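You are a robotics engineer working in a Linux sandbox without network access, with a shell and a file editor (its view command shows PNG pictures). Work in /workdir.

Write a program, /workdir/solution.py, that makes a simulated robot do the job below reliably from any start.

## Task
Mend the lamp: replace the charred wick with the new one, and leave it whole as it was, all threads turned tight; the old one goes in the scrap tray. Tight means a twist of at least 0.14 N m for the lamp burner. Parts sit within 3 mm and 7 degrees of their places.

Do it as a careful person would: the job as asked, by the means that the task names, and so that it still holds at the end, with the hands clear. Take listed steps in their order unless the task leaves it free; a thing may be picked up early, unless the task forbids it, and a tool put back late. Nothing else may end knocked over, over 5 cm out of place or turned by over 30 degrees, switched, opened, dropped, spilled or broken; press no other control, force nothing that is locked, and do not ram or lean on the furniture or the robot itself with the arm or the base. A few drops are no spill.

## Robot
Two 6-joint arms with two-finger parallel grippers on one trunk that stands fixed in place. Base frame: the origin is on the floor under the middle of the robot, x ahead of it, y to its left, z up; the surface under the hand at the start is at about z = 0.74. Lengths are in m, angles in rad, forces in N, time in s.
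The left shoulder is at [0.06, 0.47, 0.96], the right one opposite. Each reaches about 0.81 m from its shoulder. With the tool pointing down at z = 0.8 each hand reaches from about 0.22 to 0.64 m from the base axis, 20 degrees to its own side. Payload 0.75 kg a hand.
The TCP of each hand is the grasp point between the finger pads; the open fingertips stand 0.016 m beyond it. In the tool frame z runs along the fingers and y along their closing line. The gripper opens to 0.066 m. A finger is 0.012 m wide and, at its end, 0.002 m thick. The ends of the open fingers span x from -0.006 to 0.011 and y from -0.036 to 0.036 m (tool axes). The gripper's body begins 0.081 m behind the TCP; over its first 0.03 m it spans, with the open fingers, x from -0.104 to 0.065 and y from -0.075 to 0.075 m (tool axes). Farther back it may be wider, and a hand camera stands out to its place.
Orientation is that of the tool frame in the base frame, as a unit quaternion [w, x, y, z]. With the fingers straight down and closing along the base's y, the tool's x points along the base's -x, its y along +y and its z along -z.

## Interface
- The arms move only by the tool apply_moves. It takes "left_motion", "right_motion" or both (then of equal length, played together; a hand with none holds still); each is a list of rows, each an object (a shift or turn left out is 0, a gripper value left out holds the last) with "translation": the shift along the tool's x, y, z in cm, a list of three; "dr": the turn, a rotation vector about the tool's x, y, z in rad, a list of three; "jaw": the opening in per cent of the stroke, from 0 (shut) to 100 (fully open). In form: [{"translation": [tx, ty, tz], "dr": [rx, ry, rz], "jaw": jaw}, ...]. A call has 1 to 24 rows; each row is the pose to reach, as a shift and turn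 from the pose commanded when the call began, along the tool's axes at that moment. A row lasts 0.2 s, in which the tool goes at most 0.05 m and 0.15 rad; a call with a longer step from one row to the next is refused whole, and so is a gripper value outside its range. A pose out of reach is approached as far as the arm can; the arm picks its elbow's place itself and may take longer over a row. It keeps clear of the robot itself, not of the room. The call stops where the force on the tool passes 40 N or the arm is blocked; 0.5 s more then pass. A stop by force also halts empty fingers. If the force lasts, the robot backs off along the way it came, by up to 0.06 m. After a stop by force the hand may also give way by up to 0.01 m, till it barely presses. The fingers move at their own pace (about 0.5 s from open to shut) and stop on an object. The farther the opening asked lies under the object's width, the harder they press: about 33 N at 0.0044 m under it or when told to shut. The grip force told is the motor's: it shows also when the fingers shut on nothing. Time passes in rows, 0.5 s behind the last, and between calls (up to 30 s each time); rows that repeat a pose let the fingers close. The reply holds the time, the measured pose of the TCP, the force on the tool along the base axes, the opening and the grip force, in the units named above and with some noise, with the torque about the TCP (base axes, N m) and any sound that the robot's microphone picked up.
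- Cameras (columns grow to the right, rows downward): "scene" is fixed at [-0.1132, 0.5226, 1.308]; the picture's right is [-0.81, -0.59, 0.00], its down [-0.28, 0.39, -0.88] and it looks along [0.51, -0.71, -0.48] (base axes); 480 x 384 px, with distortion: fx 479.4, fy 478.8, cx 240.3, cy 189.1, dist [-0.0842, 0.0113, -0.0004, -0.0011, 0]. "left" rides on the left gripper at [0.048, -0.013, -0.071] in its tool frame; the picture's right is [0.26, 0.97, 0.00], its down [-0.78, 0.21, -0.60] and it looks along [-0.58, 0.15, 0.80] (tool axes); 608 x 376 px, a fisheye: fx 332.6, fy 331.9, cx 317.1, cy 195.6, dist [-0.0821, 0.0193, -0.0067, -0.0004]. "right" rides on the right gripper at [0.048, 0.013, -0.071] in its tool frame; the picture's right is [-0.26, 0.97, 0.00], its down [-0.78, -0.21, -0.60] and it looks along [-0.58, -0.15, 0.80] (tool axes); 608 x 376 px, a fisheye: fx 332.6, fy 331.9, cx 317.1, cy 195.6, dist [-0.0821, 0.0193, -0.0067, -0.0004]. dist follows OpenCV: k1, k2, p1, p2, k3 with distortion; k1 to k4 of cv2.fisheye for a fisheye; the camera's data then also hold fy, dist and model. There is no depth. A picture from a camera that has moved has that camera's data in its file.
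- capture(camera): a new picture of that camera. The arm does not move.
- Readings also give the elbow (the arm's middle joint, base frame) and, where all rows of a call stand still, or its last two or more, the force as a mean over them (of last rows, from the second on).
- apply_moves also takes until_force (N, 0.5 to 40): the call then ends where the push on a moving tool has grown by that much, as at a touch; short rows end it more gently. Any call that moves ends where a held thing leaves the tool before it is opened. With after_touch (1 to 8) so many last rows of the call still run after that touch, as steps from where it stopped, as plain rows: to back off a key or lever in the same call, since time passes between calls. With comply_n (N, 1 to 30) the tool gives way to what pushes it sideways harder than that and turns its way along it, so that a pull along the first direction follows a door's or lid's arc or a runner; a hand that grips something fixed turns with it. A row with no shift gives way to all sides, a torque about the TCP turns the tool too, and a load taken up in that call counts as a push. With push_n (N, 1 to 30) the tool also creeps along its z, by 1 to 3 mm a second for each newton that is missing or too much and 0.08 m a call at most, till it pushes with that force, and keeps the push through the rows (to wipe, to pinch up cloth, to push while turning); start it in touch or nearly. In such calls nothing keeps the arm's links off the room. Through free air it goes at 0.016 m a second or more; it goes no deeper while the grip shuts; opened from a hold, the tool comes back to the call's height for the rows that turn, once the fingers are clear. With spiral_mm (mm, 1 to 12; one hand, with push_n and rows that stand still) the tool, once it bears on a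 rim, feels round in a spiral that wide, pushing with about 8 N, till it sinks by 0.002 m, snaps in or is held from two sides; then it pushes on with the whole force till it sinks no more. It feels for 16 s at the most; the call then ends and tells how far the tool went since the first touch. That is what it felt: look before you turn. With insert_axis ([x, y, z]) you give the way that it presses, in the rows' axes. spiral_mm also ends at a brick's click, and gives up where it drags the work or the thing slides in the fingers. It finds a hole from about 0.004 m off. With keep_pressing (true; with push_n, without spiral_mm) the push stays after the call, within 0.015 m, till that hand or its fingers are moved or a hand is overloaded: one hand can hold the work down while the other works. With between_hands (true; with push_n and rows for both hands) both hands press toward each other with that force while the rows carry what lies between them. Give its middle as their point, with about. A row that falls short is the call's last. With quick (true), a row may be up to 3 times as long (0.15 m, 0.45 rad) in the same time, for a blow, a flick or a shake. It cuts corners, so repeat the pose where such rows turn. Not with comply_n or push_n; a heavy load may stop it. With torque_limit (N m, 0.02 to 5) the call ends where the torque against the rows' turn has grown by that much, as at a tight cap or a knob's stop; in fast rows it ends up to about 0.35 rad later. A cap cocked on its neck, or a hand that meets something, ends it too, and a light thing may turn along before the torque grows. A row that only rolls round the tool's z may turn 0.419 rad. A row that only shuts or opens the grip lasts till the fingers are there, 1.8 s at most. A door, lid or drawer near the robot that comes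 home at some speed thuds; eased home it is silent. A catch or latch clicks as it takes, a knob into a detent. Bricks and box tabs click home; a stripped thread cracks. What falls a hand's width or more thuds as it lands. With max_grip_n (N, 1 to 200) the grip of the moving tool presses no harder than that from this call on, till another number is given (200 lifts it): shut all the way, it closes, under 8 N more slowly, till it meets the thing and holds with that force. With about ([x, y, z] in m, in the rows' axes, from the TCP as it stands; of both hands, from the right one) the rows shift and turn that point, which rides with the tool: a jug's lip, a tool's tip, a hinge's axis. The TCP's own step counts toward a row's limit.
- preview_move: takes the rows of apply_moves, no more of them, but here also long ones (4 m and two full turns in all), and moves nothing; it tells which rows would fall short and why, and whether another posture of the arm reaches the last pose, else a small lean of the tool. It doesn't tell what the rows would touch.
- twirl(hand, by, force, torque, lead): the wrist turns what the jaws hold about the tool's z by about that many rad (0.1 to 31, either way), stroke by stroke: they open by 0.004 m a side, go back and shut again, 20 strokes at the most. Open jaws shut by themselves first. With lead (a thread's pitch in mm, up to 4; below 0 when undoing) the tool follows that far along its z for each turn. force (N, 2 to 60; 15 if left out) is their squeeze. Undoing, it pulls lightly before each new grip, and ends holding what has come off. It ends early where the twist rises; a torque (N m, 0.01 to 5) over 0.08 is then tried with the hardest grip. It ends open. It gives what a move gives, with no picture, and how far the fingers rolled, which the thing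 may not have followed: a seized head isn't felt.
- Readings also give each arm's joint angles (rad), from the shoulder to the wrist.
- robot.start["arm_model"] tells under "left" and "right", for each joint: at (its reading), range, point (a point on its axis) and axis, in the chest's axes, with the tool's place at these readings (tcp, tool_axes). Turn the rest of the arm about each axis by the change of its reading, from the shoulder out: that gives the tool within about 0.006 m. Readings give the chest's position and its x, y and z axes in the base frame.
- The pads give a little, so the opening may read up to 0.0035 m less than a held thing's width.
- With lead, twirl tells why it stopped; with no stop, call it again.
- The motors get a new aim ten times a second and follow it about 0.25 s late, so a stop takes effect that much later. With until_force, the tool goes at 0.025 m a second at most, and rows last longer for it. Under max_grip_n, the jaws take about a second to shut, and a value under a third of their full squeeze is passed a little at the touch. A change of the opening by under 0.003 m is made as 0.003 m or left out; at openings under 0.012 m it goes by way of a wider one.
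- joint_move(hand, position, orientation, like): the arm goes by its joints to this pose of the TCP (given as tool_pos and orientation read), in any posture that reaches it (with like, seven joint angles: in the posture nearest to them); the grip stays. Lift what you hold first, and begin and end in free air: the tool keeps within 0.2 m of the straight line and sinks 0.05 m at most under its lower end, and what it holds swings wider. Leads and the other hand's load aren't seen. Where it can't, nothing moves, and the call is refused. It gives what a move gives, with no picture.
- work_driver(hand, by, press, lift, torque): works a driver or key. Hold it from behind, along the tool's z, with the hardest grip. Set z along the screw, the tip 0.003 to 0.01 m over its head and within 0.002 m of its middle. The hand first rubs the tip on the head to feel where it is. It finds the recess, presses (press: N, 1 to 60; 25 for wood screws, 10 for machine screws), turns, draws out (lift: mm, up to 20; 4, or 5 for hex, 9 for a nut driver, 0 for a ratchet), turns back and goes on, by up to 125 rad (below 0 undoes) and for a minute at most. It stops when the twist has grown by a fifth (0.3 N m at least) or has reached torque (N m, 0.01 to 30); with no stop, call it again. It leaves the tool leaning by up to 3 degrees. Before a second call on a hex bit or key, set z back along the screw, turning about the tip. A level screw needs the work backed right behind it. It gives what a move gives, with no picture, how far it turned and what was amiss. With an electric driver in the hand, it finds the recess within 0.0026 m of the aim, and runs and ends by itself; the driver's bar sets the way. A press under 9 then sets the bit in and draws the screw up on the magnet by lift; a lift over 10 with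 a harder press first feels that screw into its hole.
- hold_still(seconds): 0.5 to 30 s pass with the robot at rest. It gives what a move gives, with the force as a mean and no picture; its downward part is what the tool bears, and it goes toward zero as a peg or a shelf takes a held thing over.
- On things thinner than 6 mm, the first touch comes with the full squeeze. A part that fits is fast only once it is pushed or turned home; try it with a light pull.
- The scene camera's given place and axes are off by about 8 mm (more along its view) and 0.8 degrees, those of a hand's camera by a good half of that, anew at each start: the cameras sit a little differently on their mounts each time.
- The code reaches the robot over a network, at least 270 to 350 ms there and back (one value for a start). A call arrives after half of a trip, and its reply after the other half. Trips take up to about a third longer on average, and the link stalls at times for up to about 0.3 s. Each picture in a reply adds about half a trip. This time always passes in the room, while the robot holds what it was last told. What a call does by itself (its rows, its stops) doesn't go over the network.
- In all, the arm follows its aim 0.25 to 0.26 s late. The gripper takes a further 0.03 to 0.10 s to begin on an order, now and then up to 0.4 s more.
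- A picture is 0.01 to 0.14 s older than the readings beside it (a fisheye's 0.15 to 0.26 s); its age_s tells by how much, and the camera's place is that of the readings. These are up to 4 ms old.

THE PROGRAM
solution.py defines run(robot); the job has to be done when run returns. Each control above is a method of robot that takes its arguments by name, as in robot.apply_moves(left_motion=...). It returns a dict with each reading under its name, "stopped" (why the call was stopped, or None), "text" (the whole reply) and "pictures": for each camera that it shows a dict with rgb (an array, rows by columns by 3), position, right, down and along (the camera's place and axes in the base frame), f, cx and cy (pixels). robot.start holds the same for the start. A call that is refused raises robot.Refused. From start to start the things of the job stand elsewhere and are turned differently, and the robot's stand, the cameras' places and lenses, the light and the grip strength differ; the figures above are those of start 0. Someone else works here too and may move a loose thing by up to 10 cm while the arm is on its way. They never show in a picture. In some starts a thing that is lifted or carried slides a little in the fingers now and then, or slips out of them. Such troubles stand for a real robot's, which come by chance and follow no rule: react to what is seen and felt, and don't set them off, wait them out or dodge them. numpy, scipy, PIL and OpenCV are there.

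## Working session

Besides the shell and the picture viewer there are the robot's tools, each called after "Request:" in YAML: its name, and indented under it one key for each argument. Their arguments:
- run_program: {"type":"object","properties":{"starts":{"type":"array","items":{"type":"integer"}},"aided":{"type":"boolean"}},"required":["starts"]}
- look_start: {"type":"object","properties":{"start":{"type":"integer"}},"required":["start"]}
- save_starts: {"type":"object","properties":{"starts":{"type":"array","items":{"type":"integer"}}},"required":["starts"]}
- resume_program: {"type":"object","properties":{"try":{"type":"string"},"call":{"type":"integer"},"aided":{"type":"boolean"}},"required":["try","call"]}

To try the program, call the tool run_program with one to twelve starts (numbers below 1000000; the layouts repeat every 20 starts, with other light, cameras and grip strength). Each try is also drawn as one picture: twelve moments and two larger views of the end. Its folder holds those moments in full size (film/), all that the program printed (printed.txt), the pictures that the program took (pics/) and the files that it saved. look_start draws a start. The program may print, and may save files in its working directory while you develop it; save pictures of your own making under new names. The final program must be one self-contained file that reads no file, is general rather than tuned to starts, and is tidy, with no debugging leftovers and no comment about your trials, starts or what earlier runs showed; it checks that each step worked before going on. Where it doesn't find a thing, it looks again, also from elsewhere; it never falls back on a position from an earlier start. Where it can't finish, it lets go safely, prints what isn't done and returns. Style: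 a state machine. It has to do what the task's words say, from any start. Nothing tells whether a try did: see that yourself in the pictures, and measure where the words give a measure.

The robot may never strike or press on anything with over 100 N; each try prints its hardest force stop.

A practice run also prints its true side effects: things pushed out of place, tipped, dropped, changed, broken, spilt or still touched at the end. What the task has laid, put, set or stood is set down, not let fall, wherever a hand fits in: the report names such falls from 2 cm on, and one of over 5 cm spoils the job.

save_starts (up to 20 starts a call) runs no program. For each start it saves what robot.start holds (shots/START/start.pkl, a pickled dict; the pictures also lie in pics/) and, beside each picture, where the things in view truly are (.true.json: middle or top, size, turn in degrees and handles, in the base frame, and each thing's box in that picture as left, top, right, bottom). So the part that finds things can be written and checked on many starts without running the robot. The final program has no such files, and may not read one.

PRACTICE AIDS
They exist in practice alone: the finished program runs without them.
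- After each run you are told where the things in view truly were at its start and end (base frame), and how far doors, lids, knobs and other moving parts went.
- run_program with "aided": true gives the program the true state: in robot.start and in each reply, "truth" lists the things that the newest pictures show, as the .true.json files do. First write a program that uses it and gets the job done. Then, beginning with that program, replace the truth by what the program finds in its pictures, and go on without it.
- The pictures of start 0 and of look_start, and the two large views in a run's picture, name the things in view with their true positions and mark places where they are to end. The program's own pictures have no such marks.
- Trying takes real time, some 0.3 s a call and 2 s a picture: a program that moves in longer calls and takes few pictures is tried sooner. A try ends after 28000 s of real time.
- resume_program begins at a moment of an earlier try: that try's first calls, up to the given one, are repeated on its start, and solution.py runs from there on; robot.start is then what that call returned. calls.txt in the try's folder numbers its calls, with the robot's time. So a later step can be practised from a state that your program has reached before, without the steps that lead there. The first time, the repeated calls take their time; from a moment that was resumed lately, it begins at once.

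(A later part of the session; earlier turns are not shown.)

```bash
cd /workdir && cat src/f_world.py
```

```text
# ---------------------------------------------------------------- what is on the table

CELL = 0.005
CELLS = grid(np.arange(0.1, 0.75, CELL), np.arange(-0.5, 0.5, CELL))
PLATFORM_X, PLATFORM_Z = 0.175, 0.82        # the front upper edge of the robot's own trunk
SEAT_GAP, SEAT_TILT = 0.003, np.radians(7)  # how closely a part has to sit in its place


def fit_near(view, shape, T, shift, tilt=0.0):
    """Measure the shape near pose T; it may be off by about shift, spun, and tilted by tilt."""
    tool = view.tool
    covariance = (doubt((T - tool)[:3, 3], [shift, shift, min(shift, 0.004)], 4 * shift)
                  + doubt(T[:3, 3] - middle_of(shape, T), 0, [tilt, tilt, 25 * shift]))
    turn = np.kron(np.eye(2), tool[:3, :3])
    return measure(view, shape, inv(tool) @ T, turn.T @ covariance @ turn)


class Thing:
    """The tray, or parts that sit on each other. Its pose is None while it is held or lost."""

    def __init__(self, parts):
        self.pose = self.mark = self.last_seen = None
        self.fallen = False                 # it does not stand upright on the table or the tray
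        self.become(parts)

    def become(self, parts, rise=0.0):
        """The rise is how far the burner is up its thread, or the shade up the chimney's neck."""
        self.parts, self.name, self.rise = parts, parts[0], rise
        if self.name == 'chimney' and rise:
            self.shape = Round(['chimney'], rise, ['shade'])        # the shade hangs askew
        else:
            self.shape = Tray() if self.name == 'tray' else Round(parts, rise)

    def stances(self, fallen):
        """Shapes and poses in which it may rest on the origin; with fallen, also toppled."""
        found = [(self.shape, T) for T in self.shape.upright]
        if fallen and self.name not in ('foot', 'tray'):
            lying = Round(self.parts[:1], 0.02 * (self.name == 'chimney'), self.parts[1:])
            found += [(lying, T) for T in lying.toppled()]
        return found

    @property
    def place(self):
        return self.pose[:3, 3]

    @property
    def middle(self):
        return middle_of(self.shape, self.pose)

    @property
    def top(self):
        """How far it stands out over the table."""
        return self.shape.span(self.pose)[1] - TABLE_Z if self.fallen else self.shape.height

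    def height_near(self, points, margin):
        """How high it may stand within margin of each point."""
        if self.pose is None:
            return self.top
        if self.fallen:
            reach = np.hypot(self.shape.radius, self.shape.height / 2)
            return self.top * (distance(points, self.middle) < reach + margin)
        radii, heights = self.shape.section.T
        return (heights * (distance(points, self.place)[..., None] < radii + margin)).max(-1)

    def seat_of(self, name, over=0.0):
        """The middle of a part's underside, or the point so far along the axis from there."""
        return mapped(self.pose, (self.shape.seats[name] + over) * UP)

    def forget(self):
        if self.pose is not None:
            self.last_seen = self.place
        self.pose, self.mark, self.fallen = None, None, False
        if self.name == 'chimney':
            self.become(self.parts)


class World:
    """Where the things stand and where the table is bare, as far as the pictures have shown."""

    def __init__(self, arms):
        self.arms, self.calibration = arms, Calibration(arms)
        self.glimpses, self.room = [], None
        self.lamp = Thing(['foot', 'old wick', 'burner', 'chimney', 'shade'])
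        self.tray = Thing(['tray'])
        self.things = [self.lamp, Thing(['new wick']), self.tray]

    def host(self, name):
        return next((thing for thing in self.things if name in thing.parts), None)

    def standing(self, but=None):
        return [thing for thing in self.things if thing.pose is not None and thing is not but]

    def lost(self):
        loads = [arm.load for arm in self.arms]
        return [thing for thing in self.things if thing.pose is None and thing not in loads]

    def in_tray(self, place):
        return (self.tray.pose is not None
                and all(np.abs(mapped(inv(self.tray.pose), place)[:2]) < Tray.half))

    def scrapped(self, thing):
        """Whether thing is the old wick, and lies in the tray."""
        return thing in self.standing() and thing.name == 'old wick' and self.in_tray(thing.middle)

    def split(self, name):
        """Make a part of the lamp, with what sits on it, a thing of its own."""
        at = self.lamp.parts.index(name)
        self.things.append(Thing(self.lamp.parts[at:]))
        self.lamp.become(self.lamp.parts[:at])
        self.things[-1].last_seen, self.lamp.mark = self.lamp.place, None
        return self.things[-1]

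    def join(self, thing):
        self.things.remove(thing)
        self.lamp.become(self.lamp.parts + thing.parts, THREAD * (thing.name == 'burner'))

    # seeing

    def note_table(self, view):
        self.glimpses.append((view, likenesses(view)[TABLE] > 0.5))
        self.map_room()

    def see(self, view, thing, shift):
        """Measure the thing about where it is thought to be. False if it is not there."""
        fit = fit_near(view, thing.shape, thing.pose, shift)
        if fit.support > thing.shape.sure:
            self.accept(view, fit, thing)
        else: trace('  not seen', thing.name, fit.support)  #DBG
        return fit.support > thing.shape.sure

    def accept(self, view, fit, thing):
        old = thing.place.copy()  #DBG
        if thing.fallen:
            thing.pose = view.tool @ fit.pose
        else:
            thing.pose = spun(thing.pose, change_between(thing.pose, view.tool @ fit.pose)[5])
            self.calibration.add(view, fit, thing)
        trace('  seen', view.arm.name[0], thing.name, fit.support, 'moved', (thing.place - old)[:2] * 1e3, 'res', ((view.tool @ fit.pose)[:3, 3] - thing.place) * 1e3, np.degrees((view.tool @ fit.pose)[:2, 2]), 'err', (thing.middle - true_at(thing.name))[:2] * 1e3, 'mark', thing.mark)  #DBG

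    def find(self, view, thing):
        """Search the whole picture for the thing standing upright on the table."""
        shape, found = thing.shape, []
        for score, T in spot(view, likenesses(view), thing.stances(False)):
            fit = fit_near(view, shape, T, 0.005, 0.04)
            trace('  spotted', thing.name, score, fit.support, T[:2, 3] * 1e3, true_at(thing.name)[:2] * 1e3) if score > 0.5 else 0  #DBG
            if fit.support > shape.sure and score + fit.support > 0.55 + 1.5 * shape.sure:
                found.append((score + fit.support, T, fit))
        if found:
            _, thing.pose, fit = max(found, key=lambda entry: entry[0])
            self.accept(view, fit, thing)

    def traces(self, view, thing):
        """Scores and places at which the picture's colours suit the thing, however it lies.

        The other things are left out of the picture, and the tray's floor counts as table.
        """
        back, in_tray = inv(view.tool), np.zeros_like(view.usable)
        for other in self.standing(thing):
            if other is self.tray:
                rim = view.project(mapped(back @ other.pose, other.shape.outline(None, CELL)[0]))
                cv2.fillConvexPoly(in_tray, cv2.convexHull(rim.astype(np.int32)), 1)
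            else:
                view.hide_shape(other.shape, back @ other.pose)
        maps = likenesses(view)
        floor = maps[STEEL] * in_tray * view.usable
        maps *= 1 - floor
        maps[TABLE] += floor
        return [(score, middle_of(thing.shape, T))
                for score, T in spot(view, maps, thing.stances(True))]

    def identify(self, views, thing, near):
        """Try each stance of the thing on two close views of a place; whether one suits both."""
        found = []
        places = [(score, place) for score, place in self.traces(views[0], thing)
                  if score > 0.4 and distance(place, near) < 0.04]
        for (score, place), (shape, stance) in product(places, thing.stances(True)):
            floor = TABLE_Z + Tray.floor * (thing is not self.tray and self.in_tray(place))
            T = pose(np.r_[(place - middle_of(shape, stance))[:2], floor]) @ stance
            first = fit_near(views[0], shape, T, 0.005, 0.05)
            second = fit_near(views[1], shape, views[0].tool @ first.pose, 0.002)
            support = (first.support + second.support) / 2
            trace('  stance', thing.name, round(np.degrees(lean(T))), score, first.support, second.support, place[:2] * 1e3, true_at(thing.name)[:2] * 1e3) if support > 0.8 * shape.sure else 0  #DBG
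            if support > shape.sure and score + support > 0.55 + 1.5 * shape.sure:
                found.append((support + 0.03 * (lean(T) < 0.1), T, second))
        if found:
            _, thing.pose, fit = max(found, key=lambda entry: entry[0])
            thing.fallen = lean(thing.pose) > 0.1
            self.accept(views[1], fit, thing)
            if thing.fallen and thing.name == 'chimney':
                self.measure_slide(views, thing)
        return bool(found)

    def measure_slide(self, views, thing):
        """Find how far the shade has slid up the neck of the fallen chimney."""
        found = []
        for view, rise in product(views, (0.0, 0.01, 0.02, 0.03)):
            seat = thing.pose @ pose((SEATS['shade'] - SEATS['chimney'] + rise) * UP)
            fit = fit_near(view, Round(['shade'], rise, ['chimney']), seat, 0.004, 0.08)
            found.append((fit.support, rise + (inv(seat) @ view.tool @ fit.pose)[2, 3]))
        trace('  slide', np.array(found).T * 100, true_loose())  #DBG
        thing.become(thing.parts, np.clip(max(found)[1], 0.001, 0.04))

    def find_on_lamp(self, view, thing):
        """Whether a part that has slipped has come to rest in its seat, or over it."""
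        shape = Round(thing.parts, among=self.lamp.parts)
        seats = [self.lamp.seat_of(thing.name, THREAD * (thing.name == 'burner') + over)
                 for over in (0, 0.01, 0.02, 0.03)]
        fit = max([fit_near(view, shape, pose(seat), 0.003, 0.08) for seat in seats],
                  key=lambda fit: fit.support)
        T = view.tool @ fit.pose
        trace('  on lamp', thing.name, fit.support, (T[:3, 3] - seats[0]) * 1e3, np.degrees(lean(T)), true_all())  #DBG
        if fit.support > shape.sure:
            thing.pose, thing.fallen = T, True
            if np.linalg.norm(thing.place - seats[0]) < SEAT_GAP and lean(T) < SEAT_TILT:
                self.join(thing)
        return fit.support > shape.sure

    def seated(self, view, name):
        """Whether the picture shows the part in its place, as measured from the parts below."""
        lamp, at = self.lamp, self.lamp.parts.index(name)
        below, above = lamp.parts[:at], lamp.parts[at:]
        base = fit_near(view, Round(below, lamp.rise, above), lamp.pose, 0.002)
        seat = base.pose @ pose(lamp.shape.seats[name] * UP)
        part = measure(view, Round(above, among=below), seat, doubt(0 * UP, 0.002, 0.04))
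        offset = inv(seat) @ part.pose
        trace('  seating', name, part.support, base.support, offset[:3, 3] * 1e3, np.degrees(lean(offset)), true_all())  #DBG
        return (part.support > Round.sure - 0.05 and lean(offset) < SEAT_TILT
                and np.linalg.norm(offset[:3, 3]) < SEAT_GAP)

    # room

    def map_room(self):
        """For each cell, how far it lies within the bare table; below zero outside of it."""
        bare = np.zeros(CELLS.shape[:2], np.uint8)
        for view, table in self.glimpses:
            cells = mapped(inv(view.tool), CELLS)
            bare |= table[view.index(view.project(cells))] & (np.linalg.norm(cells, axis=-1) < 0.5)
        bare = cv2.medianBlur(bare, 3)
        inside, outside = (cv2.distanceTransform(m, cv2.DIST_L2, 5) for m in (bare, 1 - bare))
        self.room = CELL * (inside - outside)

    def room_at(self, points):
        cells = np.clip((points - CELLS[0, 0])[..., :2] / CELL, 0, np.array(self.room.shape) - 1)
        return self.room[tuple(np.moveaxis(cells.astype(int), -1, 0))]

    def clutter(self, points):
        """How high other things, such as a propped-up leaflet, may reach at the points."""
        return TABLE_Z + np.minimum(-1.5 * self.room_at(points), 0.22)

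    def free_spot(self, thing, reaches):
        """A bare place for thing near the lamp, clear of all, and not toward the table's edge.

        reaches holds pairs of an arm and how far from its shoulder the place may be.
        """
        room, radius = self.room, thing.shape.radius
        beyond = self.room_at(self.lamp.place + 0.24 * unit(CELLS - self.lamp.place))
        openness = cv2.GaussianBlur((room > 0).astype(float), (0, 0), 0.07 / CELL)
        cost = (distance(CELLS, self.lamp.place) + 5 * np.maximum(0, radius + 0.03 - room)
                + 5 * np.maximum(0, 0.27 - CELLS[..., 0]) - 0.4 * openness
                + 2 * np.maximum(0, 0.04 - beyond))
        barred = (room < radius / 2 + 0.015) | (CELLS[..., 0] < 0.24)
        for other in self.standing(thing):
            gap = distance(CELLS, other.place) - radius - other.shape.radius
            tall = max(thing.shape.height, other.shape.height) > 0.1 and other is not self.lamp
            cost += 4 * np.maximum(0, (0.09 if tall else 0.045) - gap)
            barred |= gap < 0.015
        for arm, limit in reaches:
            cost += 3 * np.maximum(0, distance(CELLS, arm.shoulder) - 0.54)
            barred |= distance(CELLS, arm.shoulder) > limit
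        barred.all() or save_room(room, cost, barred)  #DBG
        return None if barred.all() else CELLS[~barred][cost[~barred].argmin()]

    def headroom(self, arm, poses):
        """For each pose, how high the TCP has to be for hand and load to pass over everything."""
        bulk = arm.bulk(arm.width)
        points = np.array([mapped(T, bulk) - T[2, 3] * UP for T in poses])
        tops = np.where(points[..., 0] < PLATFORM_X + 0.015, PLATFORM_Z,
                        np.maximum(TABLE_Z + 0.02, self.clutter(points)))
        for thing in self.standing() + self.lost():
            tops = np.maximum(tops, TABLE_Z + thing.height_near(points, 0.022))
        return (tops - points[..., 2]).max(1) + 0.015

    def roomiest(self, arm, poses, width, host=None, costs=0):
        """The index of the pose that best combines clearance, easy reach and a plain posture."""
        bulk = arm.bulk(width)

        def cost(T):
            points = mapped(T, bulk)
            body = points[:len(BODY)]
            gaps = [np.maximum(points[:, 0] - PLATFORM_X, points[:, 2] - PLATFORM_Z).min(),
                    body[:, 2].min() - TABLE_Z + 0.005]
            for thing in self.standing(host):
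                radii, heights = thing.shape.section.T[..., None]
                gaps.append(np.maximum(distance(points, thing.place) - radii,
                                       points[:, 2] - TABLE_Z - heights).min())
            ahead = body[body[:, 0] > T[0, 3]]
            turn = rotvec(T[:3, :3] @ arm.pointing(T[:3, 3])[:3, :3].T)
            return (60 * np.maximum(0, 0.02 - np.array(gaps)).sum()
                    + 10 * (self.clutter(ahead) + 0.02 - ahead[:, 2]).max(initial=0)
                    + 100 * max(0, arm.stretch(raised(T, 0.05)))
                    + np.linalg.norm(turn * [1, 1, 0.5]))

        order = np.argsort(costs + np.array([cost(T) for T in poses]))
        return next((i for i in order if arm.reaches(raised(poses[i], 0.05))), order[0])
```

```bash
cd /workdir && sed -n 1,360p src/g_job.py
```

```text
# ---------------------------------------------------------------- handling things

# A grip: its part, its height over the part's underside, the width there, how far the jaws open
# for it, and their force. For a part that is carried: how far over its seat it comes free, how
# far over it it may come to rest, and how far aside the hand has to stand to see past it.
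Grip = namedtuple('Grip', 'part height width opening force entry slack aside', defaults=[0] * 3)
GRIPS = {'chimney': Grip('chimney', 0.108, 0.0342, STROKE, 20, 0.018, 0.005, 0.13),
         'burner': Grip('burner', 0.020, 0.052, STROKE, 26, 0.028, 0.007, 0.04),
         'old wick': Grip('old wick', 0.018, 0.021, 0.044, 20, 0.030, 0.004, 0.04),
         'new wick': Grip('new wick', 0.018, 0.021, 0.044, 20, 0.030, 0.004, 0.04)}
CHIMNEY_BASE = Grip('chimney', 0.011, 0.044, STROKE, 20)
SHADE_NECK = Grip('shade', 0.037, 0.0418, STROKE, 20)
PAD = 0.008                         # how far beyond the TCP the pads bear on a part
YAWS = np.linspace(-1.6, 1.6, 9)
EASY_PITCH = 0.45
NEAREST_X = 0.2                     # the hands keep this far ahead of the trunk
SWEEP = 2.5                         # how far the wrist rolls to either side in a stroke
LOOKOUTS = list(grid([0.33, 0.47, 0.22, 0.6], [-0.22, -0.06, 0.1, 0.28]).reshape(-1, 3))


class Hands:
    """Looks at, takes and sets down things; each step raises Trouble if it has not worked."""

    def __init__(self, robot):
        self.arms = [Arm(robot, 'left'), Arm(robot, 'right')]
        self.world = World(self.arms)
        self.out = list(self.arms)          # the arms that are not at rest
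        self.rng, self.unrest = np.random.default_rng(0), 0.0

    def vary(self, size, count=None):
        """Chance amounts, so that a step that has failed is not tried again just as before."""
        return self.unrest * self.rng.uniform(-size, size, count)

    def holder(self):
        return next((arm for arm in self.arms if arm.load), None)

    def nearest(self, place):
        return min(self.arms, key=lambda arm: distance(place, arm.shoulder))

    # going places

    def travel(self, arm, target):
        """Up, across and down to target, once the other arm is out of the way."""
        for other in set(self.out) - {arm}:
            self.rest(other)
        self.out = [arm]
        self.cross(arm, target)

    def cross(self, arm, target):
        """A load is carried slowly and low; an empty hand stays up all the way."""
        start = arm.aim
        way = [start] + arm.way(start, target, 0.012)
        heights = maximum_filter1d(self.world.headroom(arm, way), 3)
        if arm.load:
            heights = np.minimum(np.maximum.accumulate(heights),
                                 np.maximum.accumulate(heights[::-1])[::-1])
        else:
            way, heights = [start, target], [max(start[2, 3], target[2, 3], *heights)] * 2
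        heights[0], heights[-1] = max(heights[0], start[2, 3]), max(heights[-1], target[2, 3])
        arm.move(*[arm.eased(raised(T, z - T[2, 3])) for T, z in zip(way, heights)], target)

    def rest(self, arm):
        self.cross(arm, arm.pointing(arm.shoulder + [0.29, -0.07 * arm.side, 0.08]))

    # looking

    def view(self, arm):
        """Take a picture, and measure anew how the load sits in the fingers."""
        view = Sight(arm, arm.robot.capture(camera=arm.name))
        if arm.load:
            self.measure_hold(arm, view)
            view.hide_shape(arm.load.shape, arm.hold)
        self.world.note_table(view)
        return view

    def measure_hold(self, arm, view):
        """Fit the load where it was in the fingers, and failing that where it may have slid."""
        def fit_from(slide, swivel, scale):
            guess = pose(-slide * arm.tool[2, :3], rot([0, swivel, 0])) @ arm.hold
            spread = doubt(guess[:3, 3], scale * np.array([0.002, 0.001, 0.002]),
                           [0.015, 0.04 * scale, 0.01])
            return measure(view, arm.load.shape, guess, spread)

        fits = [fit_from(0, 0, 1)]
        if fits[0].support < 0.3:
            fits += [fit_from(slide, swivel, 2) for slide in (0, 0.007, 0.014)
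                     for swivel in (0, -0.2, 0.2)]
        fit = max(fits, key=lambda fit: fit.support + 0.02 * (fit is fits[0]))
        trace('  in hand', arm.load.name, fit.support, len(fits), fit.pose[:3, 3] * 1e3, np.degrees(fit.pose[:2, 2]), 'moved', change_between(arm.hold, fit.pose)[:3] * 1e3, 'w', arm.width)  #DBG
        if fit.support < 0.8 * Round.sure or not self.grips(arm):
            raise Trouble(f'the {arm.load.name} is not to be seen in the fingers')
        arm.hold = fit.pose

    def look_from(self, arm, target):
        """Come down to target, or as near over it as is safe, and take a picture."""
        lack = self.world.headroom(arm, [target])[0] - target[2, 3]
        target = arm.eased(raised(target, max(0, lack)))
        self.travel(arm, arm.eased(arm.run_up(target)))
        arm.move(target, step=0.009)
        return self.view(arm)

    def look_down(self, arm, place, height, aside, back=0.04):
        """Look at place with fingers or load at least height over the table, aside and back."""
        out, yaw = arm.outward(place), self.vary(0.5)
        place = (np.r_[place[:2] + self.vary(0.015, 2), TABLE_Z + height] - back * out
                 - aside * arm.side * np.cross(UP, out))
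        place[0] = max(place[0], NEAREST_X)
        return self.look_from(arm, arm.eased(arm.bearing(place, yaw) if arm.load
                                             else arm.pointing(place + FINGERTIP * UP, 0, yaw)))

    def look_out(self, arm, place, height=0.27, unlike=None):
        """Look at place through the free part of the picture, if asked unlike an earlier view."""
        blank = Sight(arm, arm.robot.start)
        if arm.load:
            blank.hide_shape(arm.load.shape, arm.hold)
        ray, choices = blank.free_ray(), []
        for pitch, yaw in product((0, 0.3), YAWS):
            stand = np.r_[place[:2], TABLE_Z + FINGERTIP + height]
            for _ in range(6):
                T = arm.eased(arm.pointing(stand, pitch, yaw))
                eye, sight = mapped(T, arm.mount[:3, 3]), T[:3, :3] @ ray
                miss = (place - eye + sight * (eye[2] - TABLE_Z) / min(sight[2], -0.3)) * [1, 1, 0]
                stand = stand + 0.6 * miss
                stand[0] = max(stand[0], NEAREST_X)
                stand += max(0, 0.25 - distance(stand, arm.shoulder)) * arm.outward(stand)
            lack = self.world.headroom(arm, [T])[0] - T[2, 3]
            cost = 30 * (np.linalg.norm(miss) + max(0, lack)) + self.vary(0.3)
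            if unlike:
                cost -= 5 * distance(eye, mapped(unlike.tool, arm.mount[:3, 3]))
            choices.append((cost + 0.2 * abs(yaw) + 0.3 * pitch, T))
        choices.sort(key=lambda choice: choice[0])
        return self.look_from(arm, next((T for _, T in choices if arm.reaches(T)), choices[0][1]))

    def watcher(self, place):
        """The arm to look at place with, its jaws open if they are empty; None if too far."""
        arm = self.holder() or self.nearest(place)
        if not arm.load and arm.width < 0.06:
            arm.jaws(STROKE)
        return arm if distance(place, arm.shoulder) < 0.72 else None

    def hints(self, thing):
        """Places at which the thing seems to be, from lookout after lookout; faint ones last."""
        lookouts, faint = LOOKOUTS, []
        if thing.last_seen is not None:
            lookouts = sorted(LOOKOUTS + [thing.last_seen],
                              key=lambda place: distance(place, thing.last_seen))
        for lookout in lookouts:
            arm = self.watcher(lookout)
            for score, place in self.world.traces(self.look_out(arm, lookout), thing) if arm else []:
                trace('  hint', thing.name, score, place[:2] * 1e3, true_at(thing.name)[:2] * 1e3)  #DBG
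                if score > 0.68:
                    yield place
                elif score > 0.45:
                    faint.append((score, place))
        yield from (place for _, place in sorted(faint, key=lambda hint: -hint[0])[:12])

    def search(self, thing):
        """Look for a lost thing, first where it was last, and closely wherever it seems to be."""
        world, height, tried = self.world, thing.shape.height, []
        if thing.name in GRIPS and thing.last_seen is not None and world.lamp.pose is not None:
            if distance(thing.last_seen, world.lamp.place) < 0.06:
                arm = self.watcher(world.lamp.place)
                view = self.look_down(arm, world.lamp.place, height + 0.11, 0.7 * height)
                if world.find_on_lamp(view, thing):
                    return True
        for place in self.hints(thing):
            arm = self.watcher(place)
            if arm and sum(distance(place, old) < 0.03 for old in tried) < 2:
                tried.append(place)
                first = self.look_out(arm, place, height + 0.08)
                second = self.look_out(arm, place, height + 0.08, first)
                if world.identify([first, second], thing, place):
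                    return True
        return False

    def confirm(self, view, thing, shift):
        if not self.world.see(view, thing, shift):
            thing.forget()
            raise Trouble(f'the {thing.name} is not where it was')

    def inspect(self, arm, thing):
        if thing is self.world.tray:
            view = self.look_out(arm, thing.place, 0.12)
        elif arm.load:
            view = self.look_down(arm, thing.middle, thing.top + 0.025, GRIPS[arm.load.name].aside,
                                  0.03 * ('wick' in arm.load.name))
        else:
            view = self.look_down(arm, thing.middle, thing.top + 0.025, 0.02)
        self.confirm(view, thing, 0.008)

    def hover(self, arm, thing, target_of, tolerance):
        """Settle at target_of() and look at the thing, till the look confirms its place."""
        point = arm.hold[:3, 3] if arm.load else np.zeros(3)
        self.travel(arm, arm.run_up(target_of()))
        for attempt in range(5):
            arm.settle(target_of(), tolerance, point)
            view = self.view(arm)
            if not (arm.load and arm.load.name == 'chimney'):       # the shade hides the lamp
                self.confirm(view, thing, max(0.003, 3 * tolerance))
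            miss = mapped(arm.tool, point) - mapped(target_of(), point)
            trace('  hover miss', miss * 1e3, np.degrees(change_between(arm.tool, target_of())[3:]))  #DBG
            if np.linalg.norm(miss * [1, 1, 0.3]) < (1.5 + 0.25 * attempt) * tolerance:
                return
        raise Trouble(f'the hand does not come to rest over the {thing.name}')

    # taking

    def grip_pose(self, grip, axes):
        """Where the tool, turned as axes, takes the grip with its fingers clear of the table."""
        place = self.world.host(grip.part).seat_of(grip.part, grip.height)
        T = pose(place - PAD * axes[:, 2], axes)
        tips = mapped(T, on_finger(FINGER_HULLS[0], 0, 1))
        return raised(T, max(0, TABLE_Z + 0.003 - tips[:, 2].min()))

    def grasp(self, arm, grip, axes):
        """From above the part, close the jaws on it with the tool turned as axes."""
        thing = self.world.host(grip.part)
        rise = FINGERTIP + (0.028 if thing.fallen else Round([grip.part]).height - grip.height)
        self.hover(arm, thing, lambda: raised(self.grip_pose(grip, axes), rise),
                   0.002 if thing.fallen else 0.0007)
        arm.shift(-rise, free=True)
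        if arm.sag > 0.005:
            raise Trouble(f'the fingers came down on something at the {grip.part}')
        off = (arm.tool - self.grip_pose(grip, axes))[:3, 3] * 1e3  #DBG
        arm.relax()
        arm.jaws(0, grip.force)
        arm.goal = arm.q
        trace('closed', grip.part, arm.width, off, (arm.tool - self.grip_pose(grip, axes))[:3, 3] * 1e3, 'lift', arm.lift, true_all())  #DBG
        if not self.grips(arm, grip):
            raise Trouble(f'the fingers missed the {grip.part}')

    def grips(self, arm, grip=None):
        """Whether the jaws are as far apart as suits the grip, or their load."""
        return abs(arm.width - (grip or GRIPS[arm.load.name]).width + 0.002) < 0.003

    def let_go(self, arm, opening):
        """Take the weight off, open the jaws and draw them up."""
        arm.unload()
        arm.jaws(opening)
        arm.shift(0.035, 0.012, free=True)

    def pick(self, name, goal):
        """Take a part with the hand, and the pitch, that best suit both its place and the goal."""
        grip, thing = GRIPS[name], self.world.host(name)
        ends = [place + (grip.height + 0.063) * UP for place in (thing.seat_of(name), goal)]
        arm = min(self.arms, key=lambda arm: arm.pitch_for(*ends))
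        pitch = min(arm.pitch_for(*ends), MAX_TILT - 0.1)
        if pitch > EASY_PITCH and self.nearest(thing.place) is not self.nearest(goal):
            arm = self.nearest(thing.place)
            pitch = np.clip(arm.pitch_for(ends[0]), 0.25, MAX_TILT - 0.1)
        arm.jaws(grip.opening)
        self.inspect(arm, thing)
        self.take(arm, grip, list(product(np.arange(pitch, 0.7, 0.05), YAWS)))
        self.lift(arm, name)
        return arm

    def take_fallen(self, thing, grip, least, most):
        """Grip a fallen part, the hand slanting against its axis by least to most if it can."""
        arm = self.nearest(thing.place)
        arm.jaws(STROKE)
        self.inspect(arm, thing)
        arm.jaws(grip.opening)
        tilt, axis = lean(thing.pose), thing.pose[:3, 2]
        out = arm.outward(thing.seat_of(grip.part, grip.height))
        heading = np.arctan2(np.cross(out, axis)[2], out @ axis)
        ways = [(1, heading), (-1, heading - np.pi * np.sign(heading))]
        if np.sin(tilt) < 0.15:
            ways = list(product((1, -1), YAWS))
        turns, slants = zip(*[((pitch, yaw), abs(tilt + sense * pitch))
                              for sense, yaw in ways if abs(yaw) < 2.4
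                              for pitch in np.linspace(-MAX_TILT, MAX_TILT, 21)])
        self.take(arm, grip, turns, 3 * np.abs(slants - np.clip(slants, least, most)))
        return arm

    def take(self, arm, grip, turns, costs=0):
        """Take the grip with the best of these pairs of pitch and yaw."""
        thing = self.world.host(grip.part)
        place = thing.seat_of(grip.part, grip.height)
        poses = [self.grip_pose(grip, arm.pointing(place, *turn)[:3, :3]) for turn in turns]
        costs = costs + self.vary(0.3, len(poses))
        best = self.world.roomiest(arm, poses, grip.opening, thing, costs)
        trace('pick', grip.part, arm.name, 'pitch, yaw', np.array(turns[best]), 'of', np.array(turns[0]))  #DBG
        self.grasp(arm, grip, poses[best][:3, :3])

    def stand_up(self, thing):
        """Take a fallen part, and set it down as nearly upright as the hand can tilt it."""
        arm = self.take_fallen(thing, GRIPS[thing.name], 0, MAX_TILT)
        self.lift(arm, thing.name)
        self.park(arm)

    def tip_up(self, thing):
        """Roll the fallen chimney over its edge toward upright; lifted, it would lose its shade.

        With its base in the air, it is only rolled over the shade's rim till the base is down.
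        """
        if lean(thing.pose) > np.pi / 2:
            arm = self.take_fallen(thing, CHIMNEY_BASE, 1.55, 1.75)
            edge, turn, slide = 'shade', lean(thing.pose) - 1.15, 0
        else:
            arm = self.take_fallen(thing, SHADE_NECK, 0.5, 0.65)
            edge, turn, slide = 'chimney', lean(thing.pose), thing.rise
        axis = unit(np.cross(thing.pose[:3, 2], UP))
        pivot = (thing.seat_of(edge)
                 + PROFILES[edge][1][0] / 1000 * np.cross(thing.pose[:3, 2], axis))
        start, arm.hold = pose(-pivot) @ arm.aim, inv(arm.tool) @ thing.pose
        thing.forget()
        arm.load, thing.last_seen = thing, pivot
        arm.move(*[pose(pivot + 0.003 * UP, rot(angle * axis)) @ start
                   for angle in np.linspace(0, turn, 14)], free=False)
        trace('tipped', true_loose())  #DBG
        self.lower(arm, *[0.005] * int(slide / 0.005))
        arm.load = None
        self.let_go(arm, STROKE)

    def lift(self, arm, name):
        """Lift the gripped part, with what sits on it, and see that nothing else comes along."""
        thing = self.world.host(name)
        arm.hold = inv(arm.tool) @ pose(thing.seat_of(name), thing.pose[:3, :3])
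        if thing is self.world.lamp:
            arm.load = self.world.split(name)
            arm.shift(0.012, 0.006)
            if name != 'chimney':
                self.check_left_behind(arm)
            arm.shift(GRIPS[name].entry - 0.005, 0.006)
        else:
            rise = 0.015 + thing.fallen * GRIPS[name].entry
            thing.forget()
            arm.load = thing
            arm.shift(rise, 0.006)
        trace('lifted', name, true_all())  #DBG
        self.view(arm)

    def check_left_behind(self, arm):
        lamp = self.world.lamp
        fit = fit_near(self.view(arm), lamp.shape, raised(lamp.pose, 0.005), 0.004)
        trace('  left behind', fit.support, ((arm.tool @ fit.pose)[:3, 3] - lamp.place) * 1e3)  #DBG
        if fit.support > Round.sure and (arm.tool @ fit.pose)[2, 3] > TABLE_Z + 0.006:
            self.lower(arm, 0.008)
            self.leave_on_lamp(arm)
            raise Trouble(f'the lamp came up with the {lamp.parts[-1]}')

    def fetch(self, name, goal):
        """Get the part into a hand that holds it upright at goal, by way of the table if need be."""
        for _ in range(3):
            arm = self.holder() or self.pick(name, goal)
            T = arm.bearing(goal + 0.04 * UP)
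            if arm.stretch(T) < 0.01 and lean(T @ arm.hold) < 0.01:
                return arm
            self.park(arm, (self.nearest(goal), 0.64))
        raise Trouble(f'the place for the {name} is out of reach')

    # setting down

    def lower(self, arm, *steps):
        """Lower the load by the steps, then bit by bit, till it is borne; gives its height then."""
        height = arm.underside(arm.tool) - TABLE_Z
        for step in steps + (0.003,) * 7:
            arm.shift(-step, 0.005)
```

```bash
cd /workdir && sed -n 361,700p src/g_job.py; cat build.py; cat dev/dbg.py
```

```text
            before, height = height, arm.underside(arm.tool) - TABLE_Z
            trace('  lower', step * 1e3, 'height', height * 1e3, 'off', (arm.tool - arm.aim)[:3, 3] * 1e3, 'lift', arm.lift, true_all())  #DBG
            if arm.sag > 0.006 or arm.sag > 0.003 and before - height < 0.0007:
                return height
        raise Trouble(f'nothing bears the {arm.load.name}')

    def best_yaw(self, arm, place, host=None):
        poses, costs = [arm.bearing(place, yaw) for yaw in YAWS], self.vary(0.3, len(YAWS))
        return YAWS[self.world.roomiest(arm, poses, GRIPS[arm.load.name].opening, host, costs)]

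    def put_down(self, arm, place, yaw, opening):
        """From a little above place, set the load down there."""
        thing = arm.load
        arm.move(*[arm.bearing(place + over * UP, yaw) for over in (0.025, 0.007)], step=0.009)
        if self.lower(arm, 0.005) > place[2] - TABLE_Z + 0.008:
            arm.shift(0.03)
            raise Trouble(f'something is in the way of the {thing.name}')
        held, arm.load = arm.tool @ arm.hold, None
        thing.last_seen = np.r_[held[:2, 3], place[2]]
        thing.pose = pose(thing.last_seen) if lean(held) < 0.1 else None
        self.let_go(arm, opening)
        if thing.pose is not None:
            self.confirm(self.view(arm), thing, 0.003)

    def park(self, arm, *reaches):
        """Set the load down on the bare table, where the (arm, range) pairs reach it too."""
        world, thing = self.world, arm.load
        reaches += ((arm, EASY_REACH - 0.015 - WRIST_TO_TCP * np.clip(arm.hold[0, 2], -0.4, 0.1)),)
        for lookout in sorted(LOOKOUTS, key=lambda place: distance(place, arm.tool[:3, 3])):
            place = world.free_spot(thing, reaches)
            if place is not None:
                yaw = self.best_yaw(arm, place)
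                trace('put down', thing.name, place, 'yaw', yaw)  #DBG
                self.travel(arm, arm.bearing(place + 0.035 * UP, yaw))
                self.view(arm)
                return self.put_down(arm, place, yaw, GRIPS[thing.name].opening)
            if self.watcher(lookout):
                self.look_out(arm, lookout)
        raise Trouble(f'no bare place for the {thing.name} is to be seen')

    def scrap(self):
        """Stand the old wick in the middle of the tray."""
        tray = self.world.tray
        arm = self.fetch('old wick', tray.place + Tray.floor * UP)
        self.inspect(arm, tray)
        yaw = self.best_yaw(arm, tray.place + Tray.floor * UP, tray)
        self.hover(arm, tray, lambda: arm.bearing(tray.place + 0.04 * UP, yaw), 0.002)
        self.put_down(arm, tray.place + Tray.floor * UP, yaw, 0.034)
        trace('scrapped', true_loose())  #DBG
        self.inspect(arm, tray)

    def fit(self, name):
        """Set the part on the lamp, in its seat."""
        lamp, grip = self.world.lamp, GRIPS[name]
        arm = self.fetch(name, lamp.seat_of(name, grip.entry))
        self.inspect(arm, lamp)
        yaw = self.best_yaw(arm, lamp.seat_of(name), lamp)
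        self.hover(arm, lamp, lambda: arm.bearing(lamp.seat_of(name, grip.entry + 0.005), yaw),
                   0.0008 if name == 'chimney' else 0.00045)
        trace('insert', name, 'yaw', yaw, true_all())  #DBG
        lamp.mark = None
        steps = [0.010] + [0.005] * int((grip.entry - grip.slack) / 0.005)
        if self.lower(arm, *steps) > SEATS[name] + grip.slack:
            arm.shift(grip.entry + 0.01)
            raise Trouble(f'the {name} does not go into its seat')
        self.leave_on_lamp(arm)
        if not self.in_place(arm, name):
            self.world.split(name)
            raise Trouble(f'the {name} does not sit in its place')

    def leave_on_lamp(self, arm):
        thing, arm.load = arm.load, None
        self.world.join(thing)
        self.let_go(arm, GRIPS[thing.name].opening)

    def in_place(self, arm, name):
        """Look, if need be from a second place, whether the lamp's top part is in its seat."""
        lamp = self.world.lamp
        for aside in (0.13, 0.17) if name == 'chimney' else (0, 0.05):
            view = self.look_down(arm, lamp.place, 0.13, aside) if aside else self.view(arm)
            if self.world.see(view, lamp, 0.005) and self.world.seated(view, name):
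                return True
        return False

    # the burner's thread

    def over_burner(self):
        arm = self.nearest(self.world.lamp.place)
        arm.jaws(STROKE)
        self.inspect(arm, self.world.lamp)
        return arm

    def take_burner(self, arm, yaw, force):
        """Grip the burner from above, the wrist rolled to yaw; gives the wrist's own drag."""
        arm.roll(yaw - arm.yaw)
        drag, place = max(0.1, abs(arm.twist) - 0.03), self.world.lamp.seat_of('burner', 0.05)
        trace('  idle twist', arm.twist)  #DBG
        self.grasp(arm, GRIPS['burner']._replace(force=force), arm.pointing(place, 0, yaw)[:3, :3])
        return drag

    def unscrew(self):
        """Undo the burner stroke by stroke and lift it off."""
        lamp, arm = self.world.lamp, self.over_burner()
        while lamp.rise < THREAD:
            self.take_burner(arm, -SWEEP, 20)
            arm.roll(SWEEP - arm.yaw, 0.3)
            trace('stroke', arm.twist, arm.lift, (arm.tool - arm.aim)[:3, 3] * 1e3, true_all())  #DBG
            lamp.become(lamp.parts, min(THREAD, lamp.rise + 2 * SWEEP * LEAD))
            self.let_go(arm, STROKE)
        self.take_burner(arm, -SWEEP, 20)
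        arm.roll(-arm.yaw, 0.3)
        self.lift(arm, 'burner')

    def screw_down(self):
        """Turn the burner down its thread stroke by stroke, and tight; whether it then sits right."""
        lamp, arm = self.world.lamp, self.over_burner()
        for _ in range(5):
            tight = self.stroke_down(arm, self.take_burner(arm, SWEEP, 28))
            rise = max(LEAD / 2, lamp.rise - LEAD * (SWEEP - arm.yaw))
            lamp.become(lamp.parts, 0 if tight else rise)
            self.let_go(arm, STROKE)
            if tight:
                return self.in_place(arm, 'burner')
        return False

    def stroke_down(self, arm, drag):
        arm.shift(-0.005)
        while arm.yaw > -2.0:
            stopped = arm.roll(-0.5, 0.13, torque_limit=0.12)
            trace('  turn', arm.yaw, stopped, 'twist', arm.twist, 'lift', arm.lift, 'sag', arm.sag * 1e3, true_all())  #DBG
            if stopped:
                arm.shift(-0.004)
            if (stopped or -arm.twist - drag > 0.2) and self.snug(arm, drag):
                return True
        return False

    def snug(self, arm, drag):
        """Turn on in small steps till the burner resists firmly; False if it runs on freely."""
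        twists = []
        while arm.yaw > -2.9:
            arm.roll(-0.04)
            twists.append(-arm.twist - drag)
            trace('  snug', arm.yaw, arm.goal[5] - arm.q[5], 'twist', arm.twist, true_all())  #DBG
            if twists[-1] > 0.36 or len(twists) > 8 and min(twists[-8:]) > 0.23:
                return True
            if len(twists) > 4 and max(twists[-4:]) < 0.12:
                break
        return False

    # after a trouble

    def get_clear(self):
        """Note a load that is gone, and draw empty fingers off whatever they are at."""
        for arm in self.out:
            if arm.load and not self.grips(arm):
                arm.load.last_seen, arm.load = arm.tool[:3, 3], None
            if not arm.load:
                self.let_go(arm, min(STROKE, max(arm.width + 0.016, 0.044)))

    def shed(self):
        """Lower the load right where it is till something bears it, and let go."""
        arm = self.holder()
        if arm:
            self.lower(arm, *[0.006] * 40)
            opening, arm.load = GRIPS[arm.load.name].opening, None
            self.let_go(arm, opening)


# ---------------------------------------------------------------- the state machine

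PATIENCE = 20                       # troubles after which the job is given up


class Mender:
    """Each state is a method. It names the next state, or leaves that to next_state."""

    def __init__(self, robot):
        self.robot, self.hands = robot, Hands(robot)
        self.world, self.lamp = self.hands.world, self.hands.world.lamp
        self.troubles, self.checked = [], False

    def run(self):
        state = self.first_look
        while state != self.finish:
            trace('STATE', state.__name__)  #DBG
            self.hands.unrest = min(1, self.troubles.count(state) / 3)
            try:
                state = state() or self.next_state()
            except (Trouble, self.robot.Refused) as trouble:
                print(f'{state.__name__}: {trouble}')
                trace('TROUBLE', trouble, true_all(), true_loose())  #DBG
                self.troubles.append(state)
                state = self.recover if len(self.troubles) <= PATIENCE else self.finish
        self.finish()

    def next_state(self):
        parts, old = self.lamp.parts, self.world.host('old wick')
        if self.world.lost():
            return self.search
        if self.crowding() or self.fallen():
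            if self.hands.holder():
                return self.set_aside
            return self.move_chimney if self.crowding() else self.stand_up
        if 'old wick' in parts and 'burner' in parts:
            if self.hands.holder():
                return self.set_aside
            return self.move_chimney if 'chimney' in parts else self.take_off_burner
        if old and not self.world.scrapped(old):
            arm = self.hands.holder()
            return self.set_aside if arm and arm.load is not old else self.scrap_old_wick
        if 'new wick' not in parts:
            return self.fit_new_wick
        if 'burner' not in parts:
            return self.fit_burner
        if self.lamp.rise:
            return self.tighten_burner
        if 'chimney' not in parts:
            return self.fit_chimney
        return self.finish if self.checked else self.check

    def fallen(self):
        return [thing for thing in self.world.standing()
                if thing.fallen and not self.world.scrapped(thing)]

    def crowding(self):
        """Whether the chimney stands so near the lamp or a part that no hand fits in."""
        chimney = self.world.host('chimney')
        others = [thing for thing in self.world.standing(chimney) if thing is not self.world.tray]
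        return (chimney is not self.lamp and chimney.pose is not None and not chimney.fallen
                and any(distance(thing.middle, chimney.place) < thing.shape.radius + 0.07
                        for thing in others))

    def first_look(self):
        for arm in self.hands.arms:
            view = Sight(arm, self.robot.start)
            self.world.note_table(view)
            self.take_stock(view)
        return self.survey

    def survey(self):
        for place in LOOKOUTS[:4]:
            self.take_stock(self.hands.look_out(self.hands.watcher(place), place))

    def take_stock(self, view):
        for thing in self.world.things:
            self.world.find(view, thing)

    def search(self):
        thing = self.world.lost()[0]
        if not self.hands.search(thing):
            print(f'The {thing.name} is nowhere to be seen.')
            if thing.name != 'old wick':
                return self.finish
            self.world.things.remove(thing)

    def stand_up(self):
        thing = self.fallen()[0]
        if thing.rise:
            self.hands.tip_up(thing)
        else:
            self.hands.stand_up(thing)

    def move_chimney(self):
        self.hands.park(self.hands.pick('chimney', self.world.host('chimney').seat_of('chimney')))

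    def take_off_burner(self):
        self.hands.unscrew()

    def set_aside(self):
        self.hands.park(self.hands.holder())

    def scrap_old_wick(self):
        self.hands.scrap()

    def fit_new_wick(self):
        self.hands.fit('new wick')

    def fit_burner(self):
        self.hands.fit('burner')

    def tighten_burner(self):
        if not self.hands.screw_down():
            self.lamp.become(self.lamp.parts, 0)
            return self.take_off_burner

    def fit_chimney(self):
        self.hands.fit('chimney')

    def check(self):
        """See that the old wick is still in the tray."""
        old, arm = self.world.host('old wick'), self.hands.watcher(self.world.tray.place)
        self.hands.inspect(arm, self.world.tray)
        if old:
            self.hands.confirm(self.hands.view(arm), old, 0.005)
        self.checked = True

    def recover(self):
        """Get clear; a load that has failed at the same step three times is gripped anew."""
        self.hands.get_clear()
        if self.hands.holder() and self.troubles[-3:] == self.troubles[-1:] * 3:
            self.troubles.append(self.recover)
            return self.set_aside

    def finish(self):
        hands = self.hands
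        steps = [] if self.checked else [hands.get_clear, lambda: hands.holder() and self.set_aside(),
                                         hands.shed]
        for step in steps + [lambda: [hands.rest(arm) for arm in hands.out]]:
            with suppress(Trouble, self.robot.Refused):
                step()
        parts = self.lamp.parts
        undone = [text for text, done in (
            ('the old wick is not seen in the tray', self.world.scrapped(self.world.host('old wick'))),
            ('the new wick is not in', 'new wick' in parts),
            ('the burner is not screwed on tight', 'burner' in parts and not self.lamp.rise),
            ('chimney and shade are not on', 'chimney' in parts)) if not done]
        print('Not done: ' + '; '.join(undone) + '.' if undone else 'The lamp is mended.')


def run(robot):
    Mender(robot).run()
import sys,glob,re,os
mode=sys.argv[1]
files=sorted(glob.glob('src/*.py'))
src=''.join(open(f).read() for f in files)
if mode=='final':
    src=''.join(l for l in src.splitlines(True) if '#DBG' not in l)
else:
    fz=repr((sys.argv[2],int(sys.argv[3]),sys.argv[4] if len(sys.argv)>4 else 'next')) if len(sys.argv)>3 else 'None'
    src+=open('dev/dbg.py').read()+'FROZEN = '+fz+'\nDROPS = '+os.environ.get('DROPS','None')+'\n'
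open('solution.py','w').write(src); compile(src,'solution.py','exec'); print(len(src.splitlines()),'lines')


# ---- development only
import pickle, os, time as _time
np.set_printoptions(precision=2, suppress=True, linewidth=200)
TRUTH, LOG, CLOCK = {}, [], [0.0, 0, 0]
NAMES = {'foot': 'paraffin lamp foot', 'old wick': 'charred wick', 'new wick': 'new wick', 'burner': 'lamp burner',
         'chimney': 'lamp chimney', 'shade': 'lamp shade', 'tray': 'scrap tray'}
TRACE = open('trace.txt', 'w')
def trace(*a):
    print('%d %.0f' % (CLOCK[1], CLOCK[0]), *[round(float(x), 3) if isinstance(x, (float, np.floating)) else x for x in a], file=TRACE, flush=True)
def true_at(n):
    t = TRUTH.get(NAMES[n])
    return np.array(t['centre'][:2] + [t['foot_top_z'][0]]) if t else np.full(3, np.nan)
def true_all():
    f = true_at('foot'); out = 'foot %s y%s t%s' % (np.round(f * 1e3), TRUTH.get(NAMES['foot'], {}).get('yaw'), TRUTH.get(NAMES['foot'], {}).get('tilt'))
    for n in ('old wick', 'new wick', 'burner', 'chimney', 'shade'):
        if NAMES[n] in TRUTH and np.linalg.norm((true_at(n) - f)[:2]) < 0.03:
            t = TRUTH[NAMES[n]]
            out += ' | %s %s t%s' % (n[:3], np.round((true_at(n) - f - [0, 0, SEATS[n]]) * 1e3), t['tilt']) + (' y%s' % t['yaw'] if n == 'burner' else '')
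    return out
def true_loose():
    return ' | '.join('%s %s t%s' % (n, np.round(true_at(n) * 1e3), TRUTH[NAMES[n]].get('tilt')) for n in NAMES if NAMES[n] in TRUTH)
def save_room(room, cost, barred):
    im = np.dstack([np.clip(room * 3000 + 60, 0, 255) * (room > 0), ~barred * np.clip(255 - 600 * (cost - cost[~barred].min()), 40, 255), (room <= 0) * 60]).astype(np.uint8)
    cv2.imwrite('room%d.png' % CLOCK[1], cv2.resize(im[::-1, ::-1], None, fx=3, fy=3, interpolation=cv2.INTER_NEAREST))
class Tap:
    def __init__(s, robot, replay=None, first=0):
        s.robot = robot; s.Refused = robot.Refused; s.replay = list(replay or [])[first:]
        LOG.extend([('skip', {}, {})] * first)
        s.start = s.take('start', {}, s.replay.pop(0)[2] if s.replay else robot.start)
    def take(s, name, kw, r):
        t = r.get('truth', [])
        for x in (t if isinstance(t, list) else t['things']): TRUTH[x['name']] = x
        CLOCK[0] = r.get('time_s', CLOCK[0]); CLOCK[1] = len(LOG); LOG.append((name, kw, r)); return r
    def __getattr__(s, name):
        def call(**kw):
            if s.replay:
                n, k, r = s.replay.pop(0); assert n == name, (len(LOG), n, name); return s.take(name, kw, r)
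            return s.take(name, kw, getattr(s.robot, name)(**kw))
        return call
def thaw(tap):
    class U(pickle.Unpickler):
        def find_class(s, mod, name): return globals()[name] if mod == '__main__' else super().find_class(mod, name)
    m, truth = U(open('/workdir/dev/frozen/%s_%d.pkl' % FROZEN[:2], 'rb')).load()
    TRUTH.update({**truth, **TRUTH}); m.robot = tap
    for a in m.hands.arms: a.robot = tap
    for k, v in dict(rng=np.random.default_rng(0), unrest=0.0).items(): m.hands.__dict__.setdefault(k, v)
    for i, g in enumerate(m.world.glimpses):
        if len(g) == 4:
            g[2].__class__ = Sight; g[2].arm, g[2].q = g[:2]; m.world.glimpses[i] = g[2:]
    if 'pictures' not in tap.start or len(tap.start['pictures']) < 3: tap.start = {**tap.start, 'pictures': pickle.load(open('/workdir/dev/frozen/%s_pics.pkl' % FROZEN[0][-7:].lstrip('_'), 'rb'))}
    m.world.map_room()
    for t in m.world.things: t.become(t.parts, t.rise if hasattr(t, 'rise') else t.undone * LEAD)
    m.first_look = getattr(m, FROZEN[2]) if FROZEN[2] != 'next' else m.next_state
    return m
def rig(m):
    """Practice only: open the jaws part way through the n-th carry of a part, with a tilt."""
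    if not DROPS: return
    key = int(abs(m.hands.arms[0].mount[0, 3]) * 1e7)
    plan = [list(d) for d in DROPS[key % len(DROPS)]]; trace('RIG', plan)
    hands = m.hands
    def cross(arm, target):
        for d in plan:
            if arm.load and arm.load.name == d[0] and distance(target[:3, 3], arm.aim[:3, 3]) > 0.07:
                d[1] -= 1
                if d[1] == 0:
                    move = arm.move
                    def cut(*T, **kw):
                        del arm.move
                        n = max(1, int(len(T) * d[2])); move(*T[:n], **kw)
                        if d[3]: move(raised(nudged(arm.aim, np.r_[0, 0, 0, d[3] * arm.aim[:3, 1]]), d[4]))
                        arm.jaws(STROKE); arm.jaws(0, 10); trace('DROPPED', d, arm.tool[:3, 3])
                        if len(d) > 5:
                            arm.robot.hold_still(seconds=3); arm.jaws(STROKE); arm.robot.capture(camera='scene'); arm.robot.capture(camera=arm.name)
                            trace('LANDED', true_loose()); raise SystemExit
                        raise Halted('dropped on purpose')
                    arm.move = cut
        Hands.cross(hands, arm, target)
    hands.cross = cross
def run(robot):
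    try:
        m = thaw(Tap(robot, None, FROZEN[1])) if FROZEN else Mender(Tap(robot))
        rig(m); m.run()
    except SystemExit: pass
    except Exception:
        import traceback; print(traceback.format_exc())
    finally:
        pickle.dump(LOG, open('log.pkl', 'wb')); trace('END', true_all(), true_loose())
```

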